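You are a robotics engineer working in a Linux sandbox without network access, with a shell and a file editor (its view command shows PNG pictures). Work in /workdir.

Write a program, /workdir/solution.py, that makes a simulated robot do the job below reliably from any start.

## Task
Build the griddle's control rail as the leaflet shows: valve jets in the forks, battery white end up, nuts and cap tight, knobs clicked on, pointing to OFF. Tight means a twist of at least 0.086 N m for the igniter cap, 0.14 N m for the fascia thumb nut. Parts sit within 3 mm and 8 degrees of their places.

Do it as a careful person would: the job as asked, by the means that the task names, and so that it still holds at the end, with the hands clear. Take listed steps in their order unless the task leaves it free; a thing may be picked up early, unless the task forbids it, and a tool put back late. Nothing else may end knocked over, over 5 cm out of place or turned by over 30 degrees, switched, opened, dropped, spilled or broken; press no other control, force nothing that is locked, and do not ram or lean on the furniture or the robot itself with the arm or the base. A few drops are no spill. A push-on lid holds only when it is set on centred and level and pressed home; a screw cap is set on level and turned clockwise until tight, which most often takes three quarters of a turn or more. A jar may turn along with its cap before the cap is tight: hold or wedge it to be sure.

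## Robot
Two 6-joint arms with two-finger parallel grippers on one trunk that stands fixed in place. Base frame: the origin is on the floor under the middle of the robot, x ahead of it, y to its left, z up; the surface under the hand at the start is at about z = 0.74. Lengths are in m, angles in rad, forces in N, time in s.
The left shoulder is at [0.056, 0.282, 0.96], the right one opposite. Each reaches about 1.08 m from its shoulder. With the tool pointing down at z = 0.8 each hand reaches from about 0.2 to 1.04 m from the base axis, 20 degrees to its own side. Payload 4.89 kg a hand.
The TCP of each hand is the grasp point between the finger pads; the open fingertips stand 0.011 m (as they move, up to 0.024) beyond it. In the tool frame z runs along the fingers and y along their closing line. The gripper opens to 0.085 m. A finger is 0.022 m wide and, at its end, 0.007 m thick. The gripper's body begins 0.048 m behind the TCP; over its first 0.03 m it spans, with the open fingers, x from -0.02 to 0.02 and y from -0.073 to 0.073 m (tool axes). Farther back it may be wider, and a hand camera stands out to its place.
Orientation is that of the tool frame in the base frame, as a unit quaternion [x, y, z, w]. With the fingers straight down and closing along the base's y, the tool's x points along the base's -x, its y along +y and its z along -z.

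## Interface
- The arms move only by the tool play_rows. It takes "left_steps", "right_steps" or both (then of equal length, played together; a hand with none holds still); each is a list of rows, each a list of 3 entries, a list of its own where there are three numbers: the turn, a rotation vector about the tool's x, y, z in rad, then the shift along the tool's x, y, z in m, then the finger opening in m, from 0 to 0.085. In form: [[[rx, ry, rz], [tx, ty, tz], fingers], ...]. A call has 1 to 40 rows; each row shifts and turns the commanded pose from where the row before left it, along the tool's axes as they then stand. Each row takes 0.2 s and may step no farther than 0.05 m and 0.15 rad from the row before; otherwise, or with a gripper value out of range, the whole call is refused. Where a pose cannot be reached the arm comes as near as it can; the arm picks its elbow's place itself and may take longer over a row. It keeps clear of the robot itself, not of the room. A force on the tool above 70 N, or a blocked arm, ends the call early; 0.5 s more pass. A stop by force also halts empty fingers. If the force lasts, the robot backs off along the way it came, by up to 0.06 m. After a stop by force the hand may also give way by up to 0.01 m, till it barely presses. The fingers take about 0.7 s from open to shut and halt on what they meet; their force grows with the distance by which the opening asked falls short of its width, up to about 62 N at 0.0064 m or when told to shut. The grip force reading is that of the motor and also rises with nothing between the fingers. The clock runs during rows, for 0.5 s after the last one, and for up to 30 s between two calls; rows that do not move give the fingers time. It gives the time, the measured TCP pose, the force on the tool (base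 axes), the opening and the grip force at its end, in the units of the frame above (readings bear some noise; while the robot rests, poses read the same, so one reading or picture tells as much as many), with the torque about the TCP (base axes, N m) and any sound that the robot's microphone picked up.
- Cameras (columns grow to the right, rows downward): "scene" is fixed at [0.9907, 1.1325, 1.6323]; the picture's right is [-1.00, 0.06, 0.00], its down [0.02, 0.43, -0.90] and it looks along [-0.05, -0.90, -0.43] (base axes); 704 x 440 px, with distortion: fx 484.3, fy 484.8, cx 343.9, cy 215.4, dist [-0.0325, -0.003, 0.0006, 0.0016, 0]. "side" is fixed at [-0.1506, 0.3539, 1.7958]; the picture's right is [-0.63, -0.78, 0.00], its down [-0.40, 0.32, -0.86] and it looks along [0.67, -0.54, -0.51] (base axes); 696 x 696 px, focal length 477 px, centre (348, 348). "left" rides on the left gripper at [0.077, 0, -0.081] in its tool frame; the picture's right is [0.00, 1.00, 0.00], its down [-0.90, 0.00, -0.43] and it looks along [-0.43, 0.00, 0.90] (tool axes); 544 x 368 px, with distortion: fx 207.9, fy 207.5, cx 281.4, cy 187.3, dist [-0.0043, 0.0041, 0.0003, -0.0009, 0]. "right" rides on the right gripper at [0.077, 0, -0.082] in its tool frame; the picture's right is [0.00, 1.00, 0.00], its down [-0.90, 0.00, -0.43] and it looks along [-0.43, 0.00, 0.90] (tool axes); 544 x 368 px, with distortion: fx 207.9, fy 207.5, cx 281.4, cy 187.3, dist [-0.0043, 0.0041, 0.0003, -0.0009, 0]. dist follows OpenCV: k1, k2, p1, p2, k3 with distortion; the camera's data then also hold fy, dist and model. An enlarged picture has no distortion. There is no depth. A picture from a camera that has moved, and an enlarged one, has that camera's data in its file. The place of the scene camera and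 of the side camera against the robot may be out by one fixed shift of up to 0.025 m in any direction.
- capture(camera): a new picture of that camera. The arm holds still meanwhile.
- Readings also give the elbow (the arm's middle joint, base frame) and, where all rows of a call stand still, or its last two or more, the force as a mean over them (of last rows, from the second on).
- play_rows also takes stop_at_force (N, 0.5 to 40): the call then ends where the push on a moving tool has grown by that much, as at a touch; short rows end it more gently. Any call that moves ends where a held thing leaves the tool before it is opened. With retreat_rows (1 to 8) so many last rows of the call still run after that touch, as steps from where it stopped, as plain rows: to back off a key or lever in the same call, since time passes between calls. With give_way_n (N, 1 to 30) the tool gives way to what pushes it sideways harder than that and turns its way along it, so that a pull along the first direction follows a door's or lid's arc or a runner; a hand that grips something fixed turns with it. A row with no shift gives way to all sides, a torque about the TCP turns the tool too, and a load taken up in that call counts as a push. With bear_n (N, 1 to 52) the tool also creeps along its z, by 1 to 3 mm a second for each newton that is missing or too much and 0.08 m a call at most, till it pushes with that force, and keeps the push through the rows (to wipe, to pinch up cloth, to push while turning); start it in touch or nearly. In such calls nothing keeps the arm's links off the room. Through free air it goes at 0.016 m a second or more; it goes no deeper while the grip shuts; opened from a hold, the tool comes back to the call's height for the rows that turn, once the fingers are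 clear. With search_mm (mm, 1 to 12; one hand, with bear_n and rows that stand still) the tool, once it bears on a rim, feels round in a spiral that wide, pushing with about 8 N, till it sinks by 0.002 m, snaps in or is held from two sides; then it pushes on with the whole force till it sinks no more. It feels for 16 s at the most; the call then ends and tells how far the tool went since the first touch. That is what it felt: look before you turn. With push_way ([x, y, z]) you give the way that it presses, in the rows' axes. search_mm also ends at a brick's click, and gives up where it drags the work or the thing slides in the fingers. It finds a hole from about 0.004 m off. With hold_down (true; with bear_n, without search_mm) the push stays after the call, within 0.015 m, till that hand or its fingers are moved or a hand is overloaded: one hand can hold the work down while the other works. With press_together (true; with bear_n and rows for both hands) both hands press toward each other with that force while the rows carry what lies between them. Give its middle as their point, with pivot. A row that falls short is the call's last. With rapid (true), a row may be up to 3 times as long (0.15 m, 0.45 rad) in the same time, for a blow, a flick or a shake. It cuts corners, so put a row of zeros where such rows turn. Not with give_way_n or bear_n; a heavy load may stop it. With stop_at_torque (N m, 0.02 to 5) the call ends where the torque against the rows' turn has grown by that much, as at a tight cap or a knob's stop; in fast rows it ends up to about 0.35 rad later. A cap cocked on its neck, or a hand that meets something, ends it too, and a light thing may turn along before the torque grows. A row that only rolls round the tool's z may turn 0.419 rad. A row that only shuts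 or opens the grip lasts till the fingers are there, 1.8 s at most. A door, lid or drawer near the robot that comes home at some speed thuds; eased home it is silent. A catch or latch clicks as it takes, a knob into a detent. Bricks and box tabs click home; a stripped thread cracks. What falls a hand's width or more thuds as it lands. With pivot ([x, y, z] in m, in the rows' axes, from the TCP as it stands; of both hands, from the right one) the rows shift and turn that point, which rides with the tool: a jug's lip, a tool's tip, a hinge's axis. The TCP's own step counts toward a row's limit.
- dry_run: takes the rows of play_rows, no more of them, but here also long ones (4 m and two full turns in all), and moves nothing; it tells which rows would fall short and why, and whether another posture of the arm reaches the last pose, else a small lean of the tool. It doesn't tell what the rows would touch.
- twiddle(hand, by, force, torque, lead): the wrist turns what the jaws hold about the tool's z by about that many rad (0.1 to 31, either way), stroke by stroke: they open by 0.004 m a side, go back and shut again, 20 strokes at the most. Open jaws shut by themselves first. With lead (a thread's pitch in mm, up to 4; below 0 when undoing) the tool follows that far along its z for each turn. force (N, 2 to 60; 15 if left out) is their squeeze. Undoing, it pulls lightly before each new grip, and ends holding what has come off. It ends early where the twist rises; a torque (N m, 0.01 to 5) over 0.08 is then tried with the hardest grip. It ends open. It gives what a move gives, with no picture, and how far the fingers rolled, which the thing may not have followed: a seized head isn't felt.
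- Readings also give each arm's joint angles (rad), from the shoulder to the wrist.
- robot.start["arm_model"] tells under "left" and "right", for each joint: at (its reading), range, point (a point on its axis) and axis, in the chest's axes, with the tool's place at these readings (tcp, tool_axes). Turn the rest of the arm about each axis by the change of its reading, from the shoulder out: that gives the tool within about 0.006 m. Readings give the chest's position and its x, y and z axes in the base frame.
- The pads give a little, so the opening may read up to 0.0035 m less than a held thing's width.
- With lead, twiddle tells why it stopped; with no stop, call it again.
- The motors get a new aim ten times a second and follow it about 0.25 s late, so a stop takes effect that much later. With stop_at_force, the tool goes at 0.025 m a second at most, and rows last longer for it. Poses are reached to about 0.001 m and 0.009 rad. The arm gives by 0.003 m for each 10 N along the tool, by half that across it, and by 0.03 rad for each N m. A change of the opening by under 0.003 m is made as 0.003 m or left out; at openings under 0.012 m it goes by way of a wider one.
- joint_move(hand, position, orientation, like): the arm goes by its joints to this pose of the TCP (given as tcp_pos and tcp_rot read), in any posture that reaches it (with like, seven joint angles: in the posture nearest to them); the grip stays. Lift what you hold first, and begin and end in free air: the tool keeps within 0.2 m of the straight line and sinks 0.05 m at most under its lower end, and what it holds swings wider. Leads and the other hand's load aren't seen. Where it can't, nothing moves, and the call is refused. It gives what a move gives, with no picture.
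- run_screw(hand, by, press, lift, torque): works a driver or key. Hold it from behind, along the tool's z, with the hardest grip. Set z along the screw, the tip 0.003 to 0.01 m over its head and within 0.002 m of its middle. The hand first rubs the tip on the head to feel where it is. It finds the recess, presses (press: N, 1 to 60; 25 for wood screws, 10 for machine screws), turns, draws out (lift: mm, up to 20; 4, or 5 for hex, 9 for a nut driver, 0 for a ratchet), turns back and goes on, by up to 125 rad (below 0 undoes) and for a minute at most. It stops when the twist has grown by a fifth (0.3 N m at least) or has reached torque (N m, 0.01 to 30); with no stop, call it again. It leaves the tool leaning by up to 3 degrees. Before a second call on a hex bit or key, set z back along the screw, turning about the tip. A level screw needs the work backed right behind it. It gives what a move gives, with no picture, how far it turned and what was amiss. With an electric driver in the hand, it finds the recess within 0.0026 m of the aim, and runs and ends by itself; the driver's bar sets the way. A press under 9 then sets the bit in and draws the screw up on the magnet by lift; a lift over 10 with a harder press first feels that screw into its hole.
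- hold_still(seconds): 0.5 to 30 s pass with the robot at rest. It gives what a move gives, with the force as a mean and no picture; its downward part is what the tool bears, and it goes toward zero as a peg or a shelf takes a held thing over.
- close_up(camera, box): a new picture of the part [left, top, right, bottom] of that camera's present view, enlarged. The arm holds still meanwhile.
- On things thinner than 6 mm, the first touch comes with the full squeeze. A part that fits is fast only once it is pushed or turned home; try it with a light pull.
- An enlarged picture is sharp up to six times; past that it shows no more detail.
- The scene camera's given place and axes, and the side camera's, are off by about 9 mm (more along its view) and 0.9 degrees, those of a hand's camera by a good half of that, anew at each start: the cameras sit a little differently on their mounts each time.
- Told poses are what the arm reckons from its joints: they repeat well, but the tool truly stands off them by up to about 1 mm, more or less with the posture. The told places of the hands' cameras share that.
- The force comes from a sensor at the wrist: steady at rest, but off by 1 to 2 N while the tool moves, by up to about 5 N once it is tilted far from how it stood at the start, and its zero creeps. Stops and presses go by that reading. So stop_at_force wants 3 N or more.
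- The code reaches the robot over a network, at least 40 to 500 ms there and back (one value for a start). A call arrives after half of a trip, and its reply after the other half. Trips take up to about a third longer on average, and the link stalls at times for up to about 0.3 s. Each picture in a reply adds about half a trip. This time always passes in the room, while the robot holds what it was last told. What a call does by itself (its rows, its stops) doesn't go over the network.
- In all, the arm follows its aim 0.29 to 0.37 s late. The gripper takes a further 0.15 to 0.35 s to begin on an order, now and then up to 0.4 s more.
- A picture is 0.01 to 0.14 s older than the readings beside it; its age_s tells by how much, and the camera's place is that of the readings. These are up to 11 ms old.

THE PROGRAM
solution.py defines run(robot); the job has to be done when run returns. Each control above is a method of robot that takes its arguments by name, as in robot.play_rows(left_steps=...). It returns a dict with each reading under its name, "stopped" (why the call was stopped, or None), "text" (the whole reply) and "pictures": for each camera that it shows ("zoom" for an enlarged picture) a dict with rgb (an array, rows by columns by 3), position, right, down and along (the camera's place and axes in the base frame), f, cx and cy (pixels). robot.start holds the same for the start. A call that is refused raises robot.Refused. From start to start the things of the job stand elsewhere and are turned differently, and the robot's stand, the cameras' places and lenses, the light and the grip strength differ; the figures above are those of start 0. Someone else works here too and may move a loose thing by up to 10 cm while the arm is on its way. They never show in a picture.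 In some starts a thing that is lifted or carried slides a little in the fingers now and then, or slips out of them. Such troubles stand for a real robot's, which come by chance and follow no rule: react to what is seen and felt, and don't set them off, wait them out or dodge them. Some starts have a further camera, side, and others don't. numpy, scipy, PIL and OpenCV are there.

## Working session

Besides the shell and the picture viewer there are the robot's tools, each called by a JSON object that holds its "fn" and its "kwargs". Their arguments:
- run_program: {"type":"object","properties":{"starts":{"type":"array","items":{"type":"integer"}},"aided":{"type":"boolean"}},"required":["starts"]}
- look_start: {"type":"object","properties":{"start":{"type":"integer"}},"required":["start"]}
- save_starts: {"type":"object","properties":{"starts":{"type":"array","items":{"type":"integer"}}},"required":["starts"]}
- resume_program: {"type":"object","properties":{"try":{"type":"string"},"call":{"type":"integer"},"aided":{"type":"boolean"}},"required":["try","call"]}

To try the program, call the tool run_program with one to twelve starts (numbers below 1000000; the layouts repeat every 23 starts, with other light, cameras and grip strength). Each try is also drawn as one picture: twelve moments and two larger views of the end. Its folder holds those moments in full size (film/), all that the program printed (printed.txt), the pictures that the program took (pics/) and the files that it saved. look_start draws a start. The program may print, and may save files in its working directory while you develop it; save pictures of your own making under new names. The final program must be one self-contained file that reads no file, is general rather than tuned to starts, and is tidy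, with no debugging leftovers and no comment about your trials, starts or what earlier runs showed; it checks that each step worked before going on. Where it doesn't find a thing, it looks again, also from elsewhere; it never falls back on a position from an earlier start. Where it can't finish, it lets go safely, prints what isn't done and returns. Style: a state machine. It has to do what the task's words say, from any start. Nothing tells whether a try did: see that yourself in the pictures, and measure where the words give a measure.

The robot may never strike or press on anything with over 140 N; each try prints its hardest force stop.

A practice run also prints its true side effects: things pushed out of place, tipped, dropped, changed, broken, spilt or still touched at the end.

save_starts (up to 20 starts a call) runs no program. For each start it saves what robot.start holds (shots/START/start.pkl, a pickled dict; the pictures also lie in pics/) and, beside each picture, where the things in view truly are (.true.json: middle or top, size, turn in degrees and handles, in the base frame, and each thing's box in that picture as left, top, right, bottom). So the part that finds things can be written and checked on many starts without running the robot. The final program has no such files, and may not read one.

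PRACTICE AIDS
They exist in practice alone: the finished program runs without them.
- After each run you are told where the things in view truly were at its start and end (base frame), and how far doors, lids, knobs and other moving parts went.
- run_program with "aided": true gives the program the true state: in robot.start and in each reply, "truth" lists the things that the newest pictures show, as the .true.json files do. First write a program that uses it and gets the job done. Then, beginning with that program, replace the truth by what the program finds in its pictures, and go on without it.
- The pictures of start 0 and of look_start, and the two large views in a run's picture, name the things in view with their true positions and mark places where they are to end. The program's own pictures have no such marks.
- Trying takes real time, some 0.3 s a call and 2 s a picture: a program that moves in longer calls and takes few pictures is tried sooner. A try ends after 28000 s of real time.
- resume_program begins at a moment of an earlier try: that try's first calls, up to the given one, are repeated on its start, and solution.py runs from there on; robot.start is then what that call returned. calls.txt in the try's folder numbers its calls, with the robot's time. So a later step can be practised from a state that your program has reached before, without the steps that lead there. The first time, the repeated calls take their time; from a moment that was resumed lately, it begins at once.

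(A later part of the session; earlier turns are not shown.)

```bash
cd /workdir/dev; cat src/75_handle.py
```

```text
# --------------------------------------------------------------------------
# Picking parts up and setting them down
# --------------------------------------------------------------------------

def refind(part, views, bench):
    """Corrects a loose part's pose by new views. Where they do not show it about as it lay, it is forgotten."""
    shape, frame = part.body
    others = bench.bodies(without=[part])
    freedom = slack(1e-4 if abs(frame[2, 2]) > 0.9999 else 0.03, 0.2, 0.005, 0.0006)
    reaches = (9, 6) * (shape is FASCIA) + (4, 3, 2, 1.3, 0.8, 0.6)
    found = Part(part.kind, respun(shape, fit(shape, frame, views, freedom, reaches, np.eye(3), others), views, others))
    charts = [Chart(view, bench, others) for view in views]
    found.score = verdict(found, charts, bench, others)
    trace("refound", describe(found), 1000 * (found.centre - part.centre))  #dev
    snap("refound", views[0], [found.body])  #dev
    if found.score < FAIR_SCORE:
        bench.loose.remove(part)
        raise Setback(f"the {part.kind.name} is not where it was")
    if shape is NUT and (right := right_end_up(found, charts, bench, others)) is not found:
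        part.frame = right.frame
        raise Setback("the nut lies the other way round")
    if not part.kind.period:
        found.frame[:3, :3] = swing(frame[:3, 2], found.frame[:3, 2]) @ frame[:3, :3]
    part.frame = found.frame


def close_on(arm, part, grip, margin):
    """Comes down on a part from just above it and shuts the fingers."""
    tool = part.frame @ grip.tool @ pose(None, -arm.off_centre * Y)
    arm.go(backed(tool, STANDOFF - 0.005))
    if arm.touch(tool, 5, step=0.005):
        arm.go(backed(tool, STANDOFF))
        raise Setback(f"the fingers met something on the way to the {part.kind.name}")
    arm.follow([tool])
    arm.set_fingers(0)
    arm.heard = ""
    trace("shut", grip.width, arm.width)  #dev
    if not grip.width - 4.5 * MM < arm.width < grip.width + 2 * MM:
        arm.set_fingers(opening_for(max(grip.width, arm.width), margin))
        arm.go(backed(tool, STANDOFF))
        raise Setback(f"the fingers did not close well on the {part.kind.name}")
    arm.held = Part(part.kind, inverse(tool) @ part.frame)


def pick_up(crew, move):
    """Looks at the part once more from just above it, takes it and lifts it. The grip is shunned unless all that works."""
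    arm, part, grip, bench = move.arm, move.part, move.grip, crew.bench
    bench.shunned.append(part.frame @ grip.tool)
    arm.opening = opening_for(grip.width, move.margin)
    crew.travel(arm, backed(part.frame @ grip.tool, STANDOFF))
    refind(part, [arm.look(part.kind.shape.surround(part.frame, 0.02))], bench)
    bench.loose.remove(part)
    close_on(arm, part, grip, move.margin)
    tool = bench.shunned.pop()
    if arm.touch(shifted(arm.aim, 0.03 * Z), 11, step=0.005):
        bench.shunned.append(tool)
        raise Setback(f"the {part.kind.name} is stuck")


def measure_hold(arm, view):
    """Finds how the held part really sits between the fingers, in which it may have slid and turned."""
    held, tool = arm.held, view.tool
    keep("hold", view=view, kind=held.kind.name, frame=held.frame)  #dev
    shape, centre = held.kind.shape, carry(tool, held.centre)
    spin = 0.01 if held.kind.name in ("valve", "fascia") else 0.1
    slides = [-depth * MM * tool[2, :3] for depth in range(0, 16, 3)] + [along * MM * X for along in (-5, -2.5, 2.5)]

    def best_of(turns, asides, give):
        guesses = (tool @ pose(turn(angles), held.centre + slide + aside * Y) @ pose(None, -held.centre) @ held.frame
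                   for angles, aside, slide in itertools.product(turns, asides, slides))
        frames = [fit(shape, guess, [view], np.array([*give, spin, 0.003, 0.001, 0.003]), axes=tool[:3, :3])
                  for guess in guesses]
        return max((Part(held.kind, frame, edge_support(shape, frame, [view])) for frame in frames),
                   key=lambda part: part.score)

    straight = best_of([np.zeros(3)], (0, -1.2 * MM, 1.2 * MM), (0.012, 0.006))
    askew = best_of([0.006 / shape.radius * pitch * Y for pitch in range(-2, 3)] + [0.025 * X, -0.025 * X],
                    [(straight.centre - centre) @ tool[:3, 1]], (0.03, 0.06))
    best = askew if askew.score > straight.score + 0.06 else straight
    if best.score < 0.4:
        raise Setback(f"the {held.kind.name} is not seen between the fingers")
    best.frame = respun(*best.body, [view])
    offset = likeliest_offset(best.centre - centre, unit(best.centre - view.eye), tool[:3, 1], 40e-6 / shape.radius)
    for p in (best,): trace("hold", round(straight.score, 2), round(askew.score, 2), round(edge_support(*best.body, [view]), 2), tw(pose(None, held.centre), pose(tool[:3, :3].T @ p.frame[:3, :3] @ held.frame[:3, :3].T, carry(inverse(tool), p.centre))), (1000 * offset @ tool[:3, :3]).round(2) if p is best else "")  #dev
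    arm.held = Part(held.kind, inverse(tool) @ shifted(best.frame, centre + offset - best.centre))
    arm.off_centre = np.clip(arm.off_centre + 0.6 * offset @ tool[:3, 1], -1.5 * MM, 1.5 * MM)
    trace("off centre", arm.hand, 1000 * arm.off_centre)  #dev


def likeliest_offset(seen, sight, closing, range_doubt):
    """One picture tells little along its line of sight. A small offset is taken as it is, a large one as a slide down."""
    slid = abs(seen @ np.cross(sight, closing))
    expected = np.diag(np.array([0.7 * MM, 0.7 * MM, max(0.7 * MM, 2 * (slid - MM))]) ** 2)
    return expected @ np.linalg.solve(expected + range_doubt ** 2 * np.outer(sight, sight), seen)


def check_hold(arm):
    measure_hold(arm, arm.look(arm.held.kind.shape.surround(arm.tool @ arm.held.frame, 0.015)))


def let_go(arm, margin):
    """Opens the fingers and draws them back."""
    arm.held = None
    arm.set_fingers(opening_for(arm.width + MM, margin))
    arm.go(backed(arm.aim, STANDOFF), step=0.025)


def put_down(crew, arm, target):
    """Sets the held part down at a free place. One that is left on its side may roll, so it is looked at anew."""
    crew.travel(arm, shifted(target @ inverse(arm.held.frame), 0.03 * Z))
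    check_hold(arm)
    tool = aligned(arm, target, any_spin=True)
    arm.go(shifted(tool, 0.025 * Z))
    if arm.touch(shifted(tool, 0.005 * Z), 4, step=0.005):
        arm.go(shifted(tool, 0.03 * Z))
        raise Setback("the spot for setting a part down is not free")
    arm.touch(shifted(tool, -0.005 * Z), 3, step=0.001)
    frame = shifted(tool @ arm.held.frame, (arm.tool - tool)[:3, 3] * [1, 1, 0])
    part = Part(arm.held.kind, righted(arm.held.kind.shape, frame))
    let_go(arm, MARGINS[0])
    if target[2, 2] > 0.999:
        crew.bench.loose.append(part)
    else:
        crew.bench.admit(filter(None, [crew.inspect(Seed(part.centre, [part.kind], 1), arm)]))


def righted(shape, frame):
    """Where a part comes to rest: one that is let go leaning a little falls onto its foot."""
    corners = carry(frame, shape.corners)
    foot = corners[corners[:, 2].argmin()]
    return pose(swing(frame[:3, 2], Z), foot) @ pose(None, -foot) @ frame if frame[2, 2] > 0.7 else frame


def lift(arm):
    if arm.tool[2, 3] < HIGH_LEVEL - 0.06:
        arm.go(arm.raised(arm.aim, arm.aim[2, 3] + 0.05), step=0.01)


def leave(arm):
    """Lowers what the hand holds, if anything, until it rests on what is under it, and lets it go."""
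    if arm.held:
        arm.touch(shifted(arm.aim, (TABLE_LEVEL - arm.aim[2, 3]) * Z), 4, step=0.004)
        let_go(arm, MARGINS[0])


def aligned(arm, target, any_spin=False):
    """The tool pose that has the held part at the target; a round part's own spin is left out."""
    frame = arm.held.frame
    if any_spin or not arm.held.kind.period:
        now = arm.aim @ frame
        target = pose(swing(now[:3, 2], target[:3, 2]) @ now[:3, :3], target[:3, 3])
    return target @ inverse(frame)
```

```bash
cd /workdir/dev; cat src/50_search.py
```

```text
# --------------------------------------------------------------------------
# Finding loose parts
# --------------------------------------------------------------------------

PART_MATERIALS = ("brass", "black", "red", "brown", "green", "white", "steel", "sage")
SURE_SCORE, GOOD_SCORE, FAIR_SCORE = 0.74, 0.6, 0.45


@dataclass
class Seed:
    """A patch of a picture that nothing known explains."""
    point: np.ndarray
    kinds: list
    promise: float


class Chart:
    """A view on a coarse grid: the evidence for each material, and for edges in each direction."""

    PITCH, DIRECTIONS, BORDER = 1.4 * MM, 6, 70

    def __init__(self, view, bench, bodies):
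        self.view, self.bench = view, bench
        distance = np.linalg.norm(view.on_level((view.size - 1) / 2, bench.level + 0.015) - view.eye)
        self.zoom = min(1.0, distance / (view.focal * self.PITCH))
        self.size = np.round(view.size * self.zoom).astype(int)
        colours = colours_of(cv2.resize(view.balanced(), self.size, interpolation=cv2.INTER_AREA))
        self.alike = likeness(colours)
        pixels = (np.dstack(np.meshgrid(*map(np.arange, self.size))) + 0.5) / self.zoom - 0.5
        places = view.on_level(pixels, bench.level)
        self.off_table = ~bench.on_table(view.on_level(pixels, bench.level - BOARD_HEIGHT), -2 * MM)
        on_plate = bench.over(NAME_PLATE, places, 4 * MM)
        grounds = (("mat", bench.on_board(places, 6 * MM)), ("wood", ~bench.on_board(places, -5 * MM)), ("white", on_plate))
        self.ground = np.max([np.where(there, self.alike[MATERIALS.index(name)], -3) for name, there in grounds], axis=0)
        lightness, plain = colours[..., 2], bench.on_board(places, -4 * MM) & ~on_plate
        self.sharp = (np.hypot(*np.gradient(lightness)) > 0.04) & plain
        bends = [4 * ndimage.gaussian_filter(lightness, 2, order) for order in ((2, 0), (0, 2), (1, 1))]
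        self.pitted = ((bends[0] + bends[1]) / 2 - np.hypot((bends[0] - bends[1]) / 2, bends[2]) > 0.05) & plain
        self.hidden = cv2.dilate(view.outlines(view.blockers, self.zoom), disc(2)) > 0
        self.explain(bodies)

    def explain(self, bodies):
        """Takes the given shapes as known."""
        self.known = (cv2.dilate(self.view.outlines(bodies, self.zoom), disc(2.4)) > 0) | self.off_table
        best = self.alike[[MATERIALS.index(name) for name in PART_MATERIALS]].max(axis=0)
        evidence = np.clip(np.minimum(self.alike - self.ground, self.alike - best + 2.5) / 2, -1, 1)
        self.evidence = (np.where(self.known, np.minimum(evidence, 0.2), evidence) * ~self.hidden).astype(np.float32)
        unknown = ~self.known & ~self.hidden
        rough = cv2.morphologyEx((self.sharp & unknown).astype(np.uint8), cv2.MORPH_CLOSE, disc(3)) > 0
        pits = cv2.dilate((self.pitted & unknown).astype(np.uint8), disc(6)) > 0
        self.odd = ((best > self.ground + 1.5) | rough | pits) & unknown
        self.__dict__.pop("layers", None)

    def seeds(self):
        """The middles of the patches that nothing known explains, each with the kinds of part that it may be."""
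        odd = cv2.morphologyEx(self.odd.astype(np.uint8), cv2.MORPH_OPEN, disc(1)) > 0

        def density(mask):
            return cv2.GaussianBlur((mask & odd).astype(np.float32), (0, 0), 4.5)

        def share_of(names):
            return density(np.any([self.evidence[MATERIALS.index(name)] > 0.6 for name in names], axis=0))

        def peaks(image, least):
            return np.argwhere((image > least) & (image == cv2.dilate(image, disc(9))))

        shares = {kind: share_of(kind.telltales) for kind in KINDS.values() if kind.telltales}
        coloured, seeds = share_of(("brass", "black", "red", "brown", "green")), []
        for cell in np.vstack([peaks(coloured, 0.1), peaks(density(odd) - coloured + 2 * density(self.pitted), 0.15)]):
            pixel = (cell[::-1] + 0.5) / self.zoom - 0.5
            ranks = {kind: float(share[tuple(cell)]) for kind, share in shares.items()}
            if coloured[tuple(cell)] < 0.25 and self.bench.missing(KINDS["nut"]):
                ranks[KINDS["nut"]] += 2.5 * self.nut_match(self.view.on_level(pixel, self.bench.level + 0.003))
            kinds = sorted((kind for kind in ranks if ranks[kind] > 0.08), key=ranks.get, reverse=True)
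            if kinds:
                ground = self.bench.ground(self.view.on_level(pixel, self.bench.level + 0.012))
                seeds.append(Seed(self.view.on_level(pixel, ground + 0.012), kinds, min(ranks[kinds[0]], 1)))
        return seeds

    def nut_match(self, centre):
        """A nut is as grey as the board, so only its edges give it away."""
        rotations = [np.eye(3)] + [swing(Z, axis) for axis in sphere_points(40)]
        return max(self.match(NUT, pose(rotation, centre - rotation @ NUT.centre), 6).max() for rotation in rotations) - 0.05

    def layers(self):
        tones = cv2.resize(self.view.tones, 2 * self.size, interpolation=cv2.INTER_AREA)
        tones -= 0.7 * cv2.GaussianBlur(tones, (0, 0), 2)  # so that soft shadows count less than true edges
        across, down = (cv2.Sobel(tones, cv2.CV_32F, *order, scale=0.125) for order in ((1, 0), (0, 1)))
        doubled = np.mean((across + 1j * down) ** 2, axis=2)
        strength = np.abs(doubled) / (np.abs(doubled) + 0.03 ** 2)
        edges = []
        for direction in np.arange(self.DIRECTIONS) * np.pi / self.DIRECTIONS:
            layer = strength * np.maximum(0, np.cos(np.angle(doubled) - 2 * direction)) ** 2
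            layer = cv2.GaussianBlur(cv2.resize(layer.astype(np.float32), self.size, interpolation=cv2.INTER_AREA),
                                     (0, 0), 0.7)
            edges.append((layer - 0.7 * cv2.blur(layer, (13, 13))) * np.where(self.known, 0.4, 1) * ~self.hidden)
        layers = np.concatenate([edges, self.evidence]).astype(np.float32)
        layers[self.DIRECTIONS + MATERIALS.index("steel")] = 0  # steel mirrors what is round it
        return np.pad(layers, ((0, 0), (self.BORDER,) * 2, (self.BORDER,) * 2))

    def match(self, shape, frame, half):
        """How well a shape at a pose matches, for each shift of it in the chart by up to half."""
        edges, faces = shape.aspect(carry(inverse(frame), self.view.eye))
        points = np.vstack([shape.edge_points[edges], shape.face_points[faces],
                            shape.edge_points[edges] + MM * shape.tangents[edges]])
        pixels = (self.view.project(carry(frame, points))[0] + 0.5) * self.zoom - 0.5
        count = len(edges) + len(faces)
        runs = pixels[count:] - pixels[:len(edges)]
        directions = np.round(np.arctan2(-runs[:, 0], runs[:, 1]) / np.pi * self.DIRECTIONS) % self.DIRECTIONS
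        layers = np.concatenate([directions.astype(int), self.DIRECTIONS + shape.face_materials[faces]])
        windows = np.lib.stride_tricks.sliding_window_view(self.layers, (2 * half + 1,) * 2, axis=(1, 2))
        corners = np.clip(np.round(pixels[:count]).astype(int) + self.BORDER - half, 0,
                          np.array(windows.shape[2:0:-1]) - 1)
        patches = windows[layers, corners[:, 1], corners[:, 0]]
        return patches[:len(edges)].mean(axis=0) + 0.3 * patches[len(edges):].mean(axis=0)

    def colour_support(self, shape, frame):
        """How well the colours bear a shape out, less what looks like more of it just outside its outline."""
        faces = shape.seen_faces(carry(inverse(frame), self.view.eye))
        pixels = (self.view.project(carry(frame, shape.face_points[faces]))[0] + 0.5) * self.zoom
        columns, rows = np.clip(pixels.astype(int), 0, self.size - 1).T
        materials = shape.face_materials[faces]
        inside = np.minimum(self.evidence[materials, rows, columns] + 0.4, 1).mean()
        outline = self.view.outlines([(shape, frame)], self.zoom)
        ring = cv2.dilate(outline, disc(3)) > cv2.dilate(outline, disc(1))
        spill = np.any(self.evidence[np.unique(materials)][:, ring] > 0.6, axis=0).mean() if ring.any() else 1.0
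        return float(inside - 1.5 * spill)


def orientations(kind, upright):
    """The orientations to try: standing only, or all the others."""
    step = np.radians(10 if upright else 18)
    spins = [turn(Z, angle) for angle in np.arange(0, kind.period - 0.01, step)] or [np.eye(3)]
    if upright:
        return spins
    axes = np.vstack([sphere_points(150 if kind.period else 400), circle_points(24), -Z])
    return [swing(Z, axis) @ spin for axis in axes for spin in spins]


def likely_poses(shape, rotations, charts, point, span, lows):
    """The best few poses of a shape near a point at each sort of tilt, with its lowest corner at one of some levels."""
    across = np.arange(-span, span + MM, 1.5 * MM)
    heights = np.arange(min(lows), max(lows) + shape.radius + 2 * MM, 2 * MM)
    centres = np.stack(np.meshgrid(heights, point[0] + across, point[1] + across, indexing="ij"), -1)[..., [1, 2, 0]]
    headroom = centres[..., 2] - charts[0].bench.ground(centres, -0.7 * shape.radius)
    middle = np.array([point[0], point[1], np.mean(lows) + 0.6 * shape.radius])
    lookups = []
    for chart in charts:
        shifts = np.round((chart.view.project(centres)[0] - chart.view.project(middle)[0]) * chart.zoom).astype(int)
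        half = min(np.abs(shifts).max(), 40)
        columns, rows = np.moveaxis(np.clip(shifts + half, 0, 2 * half), -1, 0)
        lookups.append((chart, half, rows * (2 * half + 1) + columns))
    found = []
    for rotation in rotations:
        rise = -np.min((shape.corners - shape.centre) @ rotation[2])
        floors = np.unique(np.round((np.array(lows) + rise - heights[0]) / (2 * MM)).astype(int))
        frame = pose(rotation, middle - rotation @ shape.centre)
        total = sum(chart.match(shape, frame, half).ravel()[index[floors]] for chart, half, index in lookups)
        total -= headroom[floors] < rise - 3 * MM
        found.append((total.max(), shifted(frame, centres[floors].reshape(-1, 3)[total.argmax()] - middle)))
    sorts = {}
    for rank, (_, frame) in enumerate(sorted(found, key=lambda entry: -entry[0])):
        chosen = sorts.setdefault(int(angle_between(frame[:3, 2], Z) / 0.35), [])
        if len(chosen) < (3 if rank < 40 else 2) and all(np.trace(frame[:3, :3].T @ other[:3, :3]) < 2.85 for other in chosen):
            chosen.append(frame)
    return sum(sorts.values(), [])


def respun(shape, frame, views, others=()):
    """Only a knob's pointer and the corners of the barrel's foot show their spin, so it is searched for in steps."""
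    for span, step in {KNOB: ((30, 3), (2, 0.5)), BARREL: ((45, 3), (2, 0.5))}.get(shape, ()):
        frame = max((frame @ pose(turn(Z, angle)) for angle in np.radians(np.arange(-span, span + 0.1, step))),
                    key=lambda frame: edge_support(shape, frame, views, others))
    return frame


def verdict(part, charts, bench, others):
    """A score for a part at its pose: about 0.75 for a true one."""
    shape, frame = part.body
    views = [chart.view for chart in charts]
    if shape is FASCIA:  # its edges say enough, unless it may be mistaken by one dial
        edges, *rivals = (edge_support(shape, shifted(frame, along * frame[:3, 1]), views, others)
                          for along in (0, DIAL_PITCH, -DIAL_PITCH))
        return edges * (edges > max(rivals))
    if any(other.contains(carry(inverse(place), part.centre[None]))[0] for other, place in others):
        return 0.0
    edges = (even_support if shape is NUT else edge_support)(shape, frame, views, others)
    colours = np.mean([chart.colour_support(shape, frame) for chart in charts])
    points = carry(frame, shape.face_points[::5])
    play = min([bench.clearance(shape, frame)]
               + [np.percentile(other.depths(carry(inverse(place), points)), 3) for other, place in others
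                  if np.linalg.norm(carry(place, other.centre) - part.centre) < other.radius + shape.radius])
    return edges + 0.3 * (min(colours, 0.6) - 0.6) - 40 * max(-play - 0.002, 0) - 5 * max(play - 0.003, 0)


def settled(kind, guess, charts, bench, others, reaches=(4, 3, 2, 1.3, 0.8, 0.6)):
    """The part fitted to the charts' views. One that nearly stands or lies on a level is set down flat."""
    shape, views = kind.shape, [chart.view for chart in charts]
    part = Part(kind, fit(shape, guess, views, FREE, reaches, others=others))
    part.score = verdict(part, charts, bench, others)
    to_rest = min((tilt - part.tilt for tilt in (0, kind.lying, np.pi)), key=abs)
    if abs(to_rest) < 0.14:
        frame = pose(turn(unit(np.cross(Z, part.frame[:3, 2])), to_rest) @ part.frame[:3, :3])
        frame = shifted(frame, part.centre - carry(frame, shape.centre))
        frame = shifted(frame, -bench.clearance(shape, frame) * Z)
        flat = Part(kind, fit(shape, frame, views, slack(1e-4, 0.3, 0.01, 0.0007), (1.5, 1, 0.6), np.eye(3), others))
        flat.score = verdict(flat, charts, bench, others) + 0.02
        if flat.score > part.score - 0.03:
            return flat
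    return part


def right_end_up(nut, charts, bench, others):
    """A nut or its reverse, whichever has the collar on the side where the views show it."""
    def evidence(part):
        matches = edges_of([part.body], [chart.view for chart in charts], others)
        return sum(np.sum(match.seek(0.7 * MM).support() - 0.3) for match in matches)

    reverse = nut.frame @ pose(turn(X, np.pi), (0, 0, 17.5 * MM))
    return max(nut, settled(nut.kind, reverse, charts, bench, others, (2, 1.3, 0.8, 0.6)), key=evidence)


def identify(kinds, point, charts, bench, others, span=0.024):
    """The part that best explains the charts near a point, or None."""
    grounds = bench.footing(point + (span + 0.02) * np.vstack([circle_points(8), np.zeros(3)]))
    grounds = grounds[grounds > grounds.max() - 2 * BOARD_HEIGHT]
    near = [(shape, frame) for shape, frame in others
            if shape.depths(carry(inverse(frame), point[None]))[0] < span + 0.05]
    best = None
    for upright in (True, False):
        lows = np.unique(grounds) if upright else np.arange(grounds.min(), grounds.max() + MM, 4 * MM)
        for kind in kinds:
            for guess in likely_poses(kind.shape, orientations(kind, upright), charts, point, span, lows):
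                part = settled(kind, guess, charts, bench, near)
                if best is None or part.score > best.score:
                    best = part
        if best is not None and best.score > SURE_SCORE:
            break
    if best is None:
        return None
    if best.kind.shape is NUT:
        best = right_end_up(best, charts, bench, near)
    best.frame = respun(*best.body, [chart.view for chart in charts], near)
    if not best.kind.period:  # a round part's frame gets a level y axis, along which the fingers can close
        best.frame = best.frame @ pose(turn(Z, np.arctan2(best.frame[2, 1], best.frame[2, 0])))
    best.score = verdict(best, charts, bench, near) + 0.02
    return best if best.score > FAIR_SCORE else None


def right_way_round(frame, views):
    """The fascia's pose or its reverse, whichever has the red HI marks toward +y and IGNITE toward -x."""
    patch = np.array([(x, y, 0) for x in np.arange(-3, 3.1, 0.5) for y in np.arange(-3, 3.1, 0.5)])
    marks = [(patch + (0, y + 20.5, 10.8), patch + (0, y - 20.5, 10.8), 0) for y in SOCKETS]
    marks.append((patch * (0.7, 3.5, 1) + (-21, 0, 10.8), patch * (0.7, 3.5, 1) + (21, 0, 10.8), 1))
    lead = 0.0
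    for view in views:
        colours = colours_of(view.balanced())
        for *places, channel in marks:
            places = [carry(frame, place * MM) for place in places]
            if all(view.shows(place).all() for place in places):
                here, opposite = (View.sample(colours, view.project(place)[0])[:, channel].mean() for place in places)
                lead += here - opposite
    return frame if lead > 0 else frame @ pose(turn(Z, np.pi))


def rested(frame, bench):
    """The fascia's pose with all four of its corners on the ground, if they nearly are."""
    corners = carry(frame, FASCIA.corners[np.abs(FASCIA.corners[:, 2]) < MM])
    feet = np.column_stack([corners[:, :2], bench.ground(corners, -2 * MM)])
    if np.abs(feet - corners).max() > 5 * MM:
        return frame
    rotation = Rotation.align_vectors(feet - feet.mean(axis=0), corners - corners.mean(axis=0))[0].as_matrix()
    return pose(rotation, feet.mean(axis=0)) @ pose(None, -corners.mean(axis=0)) @ frame


def find_fascia(views, bench, heights, others):
    """The fascia, with its face at about one of those heights over the board, or None.

    It is found by its long green face with the four pale dials.
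    """
    def pattern(x, y):
        return 1.5 * (within(x, y, FASCIA_SPAN) & (off_sockets(x, y) > 0.028)) - 0.5 * within(x, y, FASCIA_SPAN, 0.016)

    sage, green, found = MATERIALS.index("sage"), [], []
    for view in views:
        alike = likeness(colours_of(cv2.pyrDown(view.balanced())))
        green.append(np.clip(alike[sage] - np.delete(alike, sage, 0).max(axis=0) + 0.5, 0, 1))
    for height in heights:
        grid = Grid(shifted(bench.board, height * Z), (-0.3, 0.32), (-0.8, 0.75), 0.004)
        found.append(grid.best_fit(grid.mosaic(views, green), pattern, 0.24, np.radians(np.arange(-90, 90, 1.5))))
    trace("fascia matches", [round(match, 2) for match, _ in found])  #dev
    fits = [fit(FASCIA, shifted(frame, (drop - FASCIA_TOP) * Z) @ pose(turn(Y, roll)), views,
                slack(0.1, 0.05, 0.01, 0.004), (8, 6, 4, 3, 2, 1.5, 1), others=others)
            for match, frame in found if match > 0.15
            for drop, roll in ((0.005, 0), (-0.007, 0), (0, 0.2), (0, -0.2))]
    best = max((Part(KINDS["fascia"], frame, edge_support(FASCIA, frame, views, others)) for frame in fits),
               key=lambda part: part.score, default=None)
    if best is None or best.score < 0.35:
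        return None
    best.frame = rested(right_way_round(best.frame, views), bench)
    return best


def still_there(part, charts, bench):
    """Whether the charts that show a part's place still show the part."""
    shape, frame = part.body
    others = bench.bodies(without=[part])
    points = carry(frame, shape.face_points[::7])
    charts = [chart for chart in charts if chart.view.shows(points, others=others).mean() > 0.3]
    if not charts:
        return True
    views = [chart.view for chart in charts]
    found = Part(part.kind, fit(shape, frame, views, slack(0.01, 0.03, 0.002, 0.001), (2, 1.5, 1), np.eye(3), others))
    trace("still there", describe(part), verdict(found, charts, bench, others))  #dev
    return verdict(found, charts, bench, others) > FAIR_SCORE


def track_assembly(bench, views, point, freedom, reaches, others=()):
    """Follows the rail, with what is on it, to where the views show it. Returns its motion."""
    motion = displacement(bench.assembly(), pose(None, point), views, freedom, reaches, others)
    support = joint_support(moved(bench.assembly(), motion), views, others)
    trace("track", round(support, 2), tw(pose(None, point), motion @ pose(None, point)))  #dev
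    if support < 0.48:
        raise Setback("the rail is not where it was")
    bench.move_assembly(motion)
    return motion


def find_assembly(bench, views):
    """Finds the rail in views of the whole bench, wherever it may have got to."""
    freedom, reaches = slack(1e-4, 0.03, 0.01, 0.001), (9, 6, 4, 3, 2, 1.3, 1)
    try:
        track_assembly(bench, views, bench.rail[:3, 3], freedom, reaches)
    except Setback:
        if bench.cover is None:
            bench.move_assembly(find_bar(views, bench.board) @ inverse(bench.rail))
        elif found := find_fascia(views, bench, [bench.deck[1] - bench.level], []):
            bench.move_assembly(found.frame @ inverse(bench.cover.frame))
        track_assembly(bench, views, bench.rail[:3, 3], freedom, reaches)
```

```bash
cd /workdir/dev; cat src/00_head.py src/90_job.py
```

```text
"""Builds the griddle's control rail in the order of its leaflet.

Lengths are in metres, except in the shape tables, which are in millimetres.
A pose is a 4 x 4 matrix in the robot's base frame.
"""
import enum
import functools
import itertools
from dataclasses import dataclass, field

import cv2
import numpy as np
from scipy import ndimage
from scipy.spatial import ConvexHull, cKDTree
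from scipy.spatial.transform import Rotation

HANDS = ("left", "right")
MM = 0.001
X, Y, Z = np.eye(3)


class Setback(Exception):
    """A step did not work; the state machine looks again and retries it."""


# --------------------------------------------------------------------------
# Rigid geometry
# --------------------------------------------------------------------------

def unit(vector):
    return vector / max(np.linalg.norm(vector), 1e-12)


def turn(axis, angle=1.0):
    return cv2.Rodrigues(np.asarray(axis, float) * angle)[0]


def pose(rotation=None, position=(0, 0, 0)):
    result = np.eye(4)
    if rotation is not None:
        result[:3, :3] = rotation
    result[:3, 3] = position
    return result


def inverse(frame):
    return pose(frame[:3, :3].T, -frame[:3, :3].T @ frame[:3, 3])


def carry(frame, points):
    return np.asarray(points) @ frame[:3, :3].T + frame[:3, 3]


def shifted(frame, offset):
    return pose(frame[:3, :3], frame[:3, 3] + offset)


def turn_between(start, end):
    """The rotation vector, in the axes of start, that leads to end."""
    return Rotation.from_matrix(start[:3, :3].T @ end[:3, :3]).as_rotvec()


def angle_between(a, b):
    return float(np.arccos(np.clip(unit(a) @ unit(b), -1, 1)))


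def angle_about(axis, a, b):
    a, b = a - axis * (a @ axis), b - axis * (b @ axis)
    return float(np.arctan2(axis @ np.cross(a, b), a @ b))


def swing(a, b):
    """The least rotation that takes the direction a to b."""
    axis = np.cross(a, b)
    if np.linalg.norm(axis) < 1e-9:
        axis = np.cross(a, X if abs(a[0]) < 0.9 else Y)
    return turn(unit(axis), angle_between(a, b))


def wrap(angle, period=2 * np.pi):
    return (angle + period / 2) % period - period / 2


def blend(start, end, share):
    return pose(start[:3, :3] @ turn(turn_between(start, end), share),
                start[:3, 3] + share * (end[:3, 3] - start[:3, 3]))


def flattened(frame, level):
    return pose(turn(Z, angle_about(Z, X, frame[:3, 0])), (frame[0, 3], frame[1, 3], level))


def gap(a, b):
    return float(np.linalg.norm(a[:3, 3] - b[:3, 3]))


TOOL_DOWN = turn(Y, np.pi)



# --------------------------------------------------------------------------
# The job
# --------------------------------------------------------------------------

MOST_SETBACKS, MOST_ATTEMPTS, MOST_MOVES = 8, 3, 8
Stage = enum.IntEnum("Stage", "LOOSE LINED_UP INSERTED FASTENED")


class Job:
    """The state machine. Each state is a method that returns the next one; a setback leads to recover."""

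    def __init__(self, robot):
        self.robot, self.crew = robot, Crew(robot)
        self.move = self.seat = self.seen = None
        self.stage = Stage.LOOSE  # how far the part of that move has come
        self.unchecked = None  # that part, while it is taken to be in its place but has not been seen there
        self.setbacks = self.attempts = self.moves = 0  # since a part was last fitted

    def run(self):
        state = self.look_round
        while state is not None:
            trace("STATE", state.__name__)  #dev
            try:
                state = state()
            except Exception as setback:  # a refused call or a picture that fits nothing counts as one too
                print(f"{state.__name__}: {setback}")
                trace("SETBACK", setback if isinstance(setback, Setback) else "UNEXPECTED " + __import__("traceback").format_exc())  #dev
                self.setbacks += 1
                state = self.recover if self.setbacks <= MOST_SETBACKS else self.give_up

    def undone(self):
        bench = self.crew.bench
        return [kind for kind in KINDS.values() if bench is None or bench.open_seats(kind)]

    def look_round(self):
        crew, views = self.crew, self.crew.survey()
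        if crew.bench is None:
            crew.find_bench(views)
        else:
            find_assembly(crew.bench, views)
        crew.take_stock(views, thorough=self.setbacks > 1)
        for p in crew.bench.loose: trace("HAVE", describe(p))  #dev
        truth_of(self.robot, "")  #dev
        return self.examine if self.unchecked else self.choose

    def choose(self):
        if not self.undone():
            return self.finish
        self.moves, self.attempts = self.moves + 1, 0
        if self.moves > MOST_MOVES + self.setbacks:
            self.moves = 0
            raise Setback("moving parts about leads nowhere")
        self.move = plan_step(self.crew, self.undone()[0])
        trace("MOVE", describe(self.move.part), isinstance(self.move, Move) and (self.move.arm.hand, self.move.final, self.move.margin), self.move.target[:3, 3])  #dev
        return self.haul if isinstance(self.move, Haul) else self.pick

    def haul(self):
        carry_out(self.crew, self.move)
        return self.choose

    def pick(self):
        move = self.move
        if move.part.kind.name == "fascia":
            before = self.crew.bench.rail
            check_assembly(self.crew)
            move.target = self.crew.bench.rail @ inverse(before) @ move.target
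        pick_up(self.crew, move)
        return self.line_up if move.final else self.set_down

    def set_down(self):
        put_down(self.crew, self.move.arm, self.move.target)
        return self.choose

    def line_up(self):
        self.seat, self.stage = present(self.crew, self.move), Stage.LINED_UP
        return self.insert

    def insert(self):
        return self.fasten if insert(self.move.arm, self.seat) else self.draw_back

    def fasten(self):
        self.stage, fastening = Stage.INSERTED, FASTENINGS.get(self.move.part.kind.name)
        return self.draw_back if fastening and not fastening(self.move.arm, self.seat) else self.release

    def draw_back(self):
        """Lifts the part off its place for another attempt, unless the rail would come along."""
        arm, kind = self.move.arm, self.move.part.kind
        self.stage, self.attempts = Stage.LINED_UP, self.attempts + 1
        if arm.touch(shifted(arm.aim, (kind.entry + HOVER - height_over(arm, self.seat)) * Z), 8):
            self.stage = Stage.INSERTED
            raise Setback(f"the {kind.name} is stuck at its place")
        if self.attempts >= MOST_ATTEMPTS:
            raise Setback(f"the {kind.name} does not go into its place")
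        return self.line_up

    def release(self):
        self.stage = Stage.FASTENED
        let_go(self.move.arm, MARGINS[1])
        self.take_as_placed()
        return self.verify

    def verify(self):
        """Looks at the part from where the hand stands."""
        part = self.unchecked
        view = self.move.arm.look(part.kind.shape.surround(part.frame, 0.02))
        truth_of(self.robot, self.move.part.kind.name, "rail")  #dev
        return self.tick_off if is_seated(as_seen(part, [view], self.crew.bench), part.frame) else self.examine

    def examine(self):
        """In doubt, looks at the part's place from two sides, and at the rail too."""
        bench, part, kind = self.crew.bench, self.unchecked, self.unchecked.kind
        views = list(self.crew.close_views(part.centre, 0.08, arm=self.move.arm))
        track_assembly(bench, views, part.centre, slack(1e-4, 0.02, 0.005, 0.001), (6, 4, 3, 2, 1.3, 0.8, 0.6))
        self.seen, self.move.target = as_seen(part, views, bench, np.arange(0, kind.entry, 3 * MM)), part.frame
        fast = self.stage is Stage.FASTENED or kind.name not in FASTENINGS
        if fast and is_seated(self.seen, part.frame):
            return self.tick_off
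        self.attempts += 1
        if self.seen.score < FAIR_SCORE or self.attempts > MOST_ATTEMPTS:
            self.take_as_loose()
            raise Setback(f"the {kind.name} is not seen in its place")
        spun = part.frame @ pose(turn(Z, turn_between(part.frame, self.seen.frame)[2]))
        return self.turn_knob if fast and kind.name == "knob" and is_seated(self.seen, spun) else self.take_again

    def turn_knob(self):
        turn_to_off(self.crew, self.move, self.seen)
        return self.verify

    def take_again(self):
        """Takes hold of a part that rests at its place, to fasten it or to put it in anew."""
        move, offset = self.move, (self.seen.frame - self.move.target)[:3, 3]
        take_hold(self.crew, move, self.seen)
        self.take_as_loose()
        self.seat = shifted(move.target, offset * [1, 1, 0])
        return self.fasten if offset[2] < RESTS.get(move.part.kind.name, -np.inf) else self.draw_back

    def tick_off(self):
        trace("DONE", self.move.part.kind.name)  #dev
        save_state(self.crew, f"state{len(self.crew.bench.fitted)}.pk")  #dev
        self.unchecked, self.stage = None, Stage.LOOSE
        self.setbacks = self.moves = 0
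        return self.choose

    def recover(self):
        """Frees the hands and looks round anew. A part that had come as far as its place may have stayed there."""
        self.free_hands()
        if self.unchecked:
            self.attempts += 1
            if self.attempts > MOST_ATTEMPTS:
                self.take_as_loose()
        elif self.stage is not Stage.LOOSE:
            self.attempts = 0
            self.take_as_placed()
        return self.look_round

    def take_as_placed(self):
        self.unchecked = Part(self.move.part.kind, self.move.target)
        self.crew.bench.fitted.append(self.unchecked)

    def take_as_loose(self):
        self.crew.bench.fitted.remove(self.unchecked)
        self.unchecked, self.stage = None, Stage.LOOSE

    def free_hands(self):
        """Lifts the hands. A part that is in its place is left there, any other is put back where it was taken."""
        reply = self.robot.hold_still(seconds=0.5)
        for arm in self.crew.arms:
            arm.resync(reply)
            if self.stage >= Stage.INSERTED and arm is self.move.arm and (arm.held or not arm.opening):
                let_go(arm, MARGINS[1])
            if arm.held:
                held, arm.held = arm.held, None
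                arm.set_fingers(0)
                arm.held = held if arm.width > EMPTY_WIDTH else None
            if arm.held:
                home = self.move.part.frame @ self.move.grip.tool
                if np.linalg.norm((arm.tool - home)[:2, 3]) > 0.015:
                    lift(arm)
                    self.crew.travel(arm, shifted(home, 0.05 * Z))
                leave(arm)
            lift(arm)

    def finish(self):
        for arm in self.crew.arms:
            self.crew.park(arm)
        print("The control rail is built.")

    def give_up(self):
        arms = self.crew.arms
        for step in (self.free_hands, *(functools.partial(action, arm) for action in (leave, self.crew.park) for arm in arms)):
            try:
                step()
            except Exception as setback:
                print(f"give_up: {setback}")
        print("Not done: " + ", ".join(kind.name for kind in self.undone()))


def run(robot):
    robot = Logged(robot)  #dev
    Job(robot).run()
```

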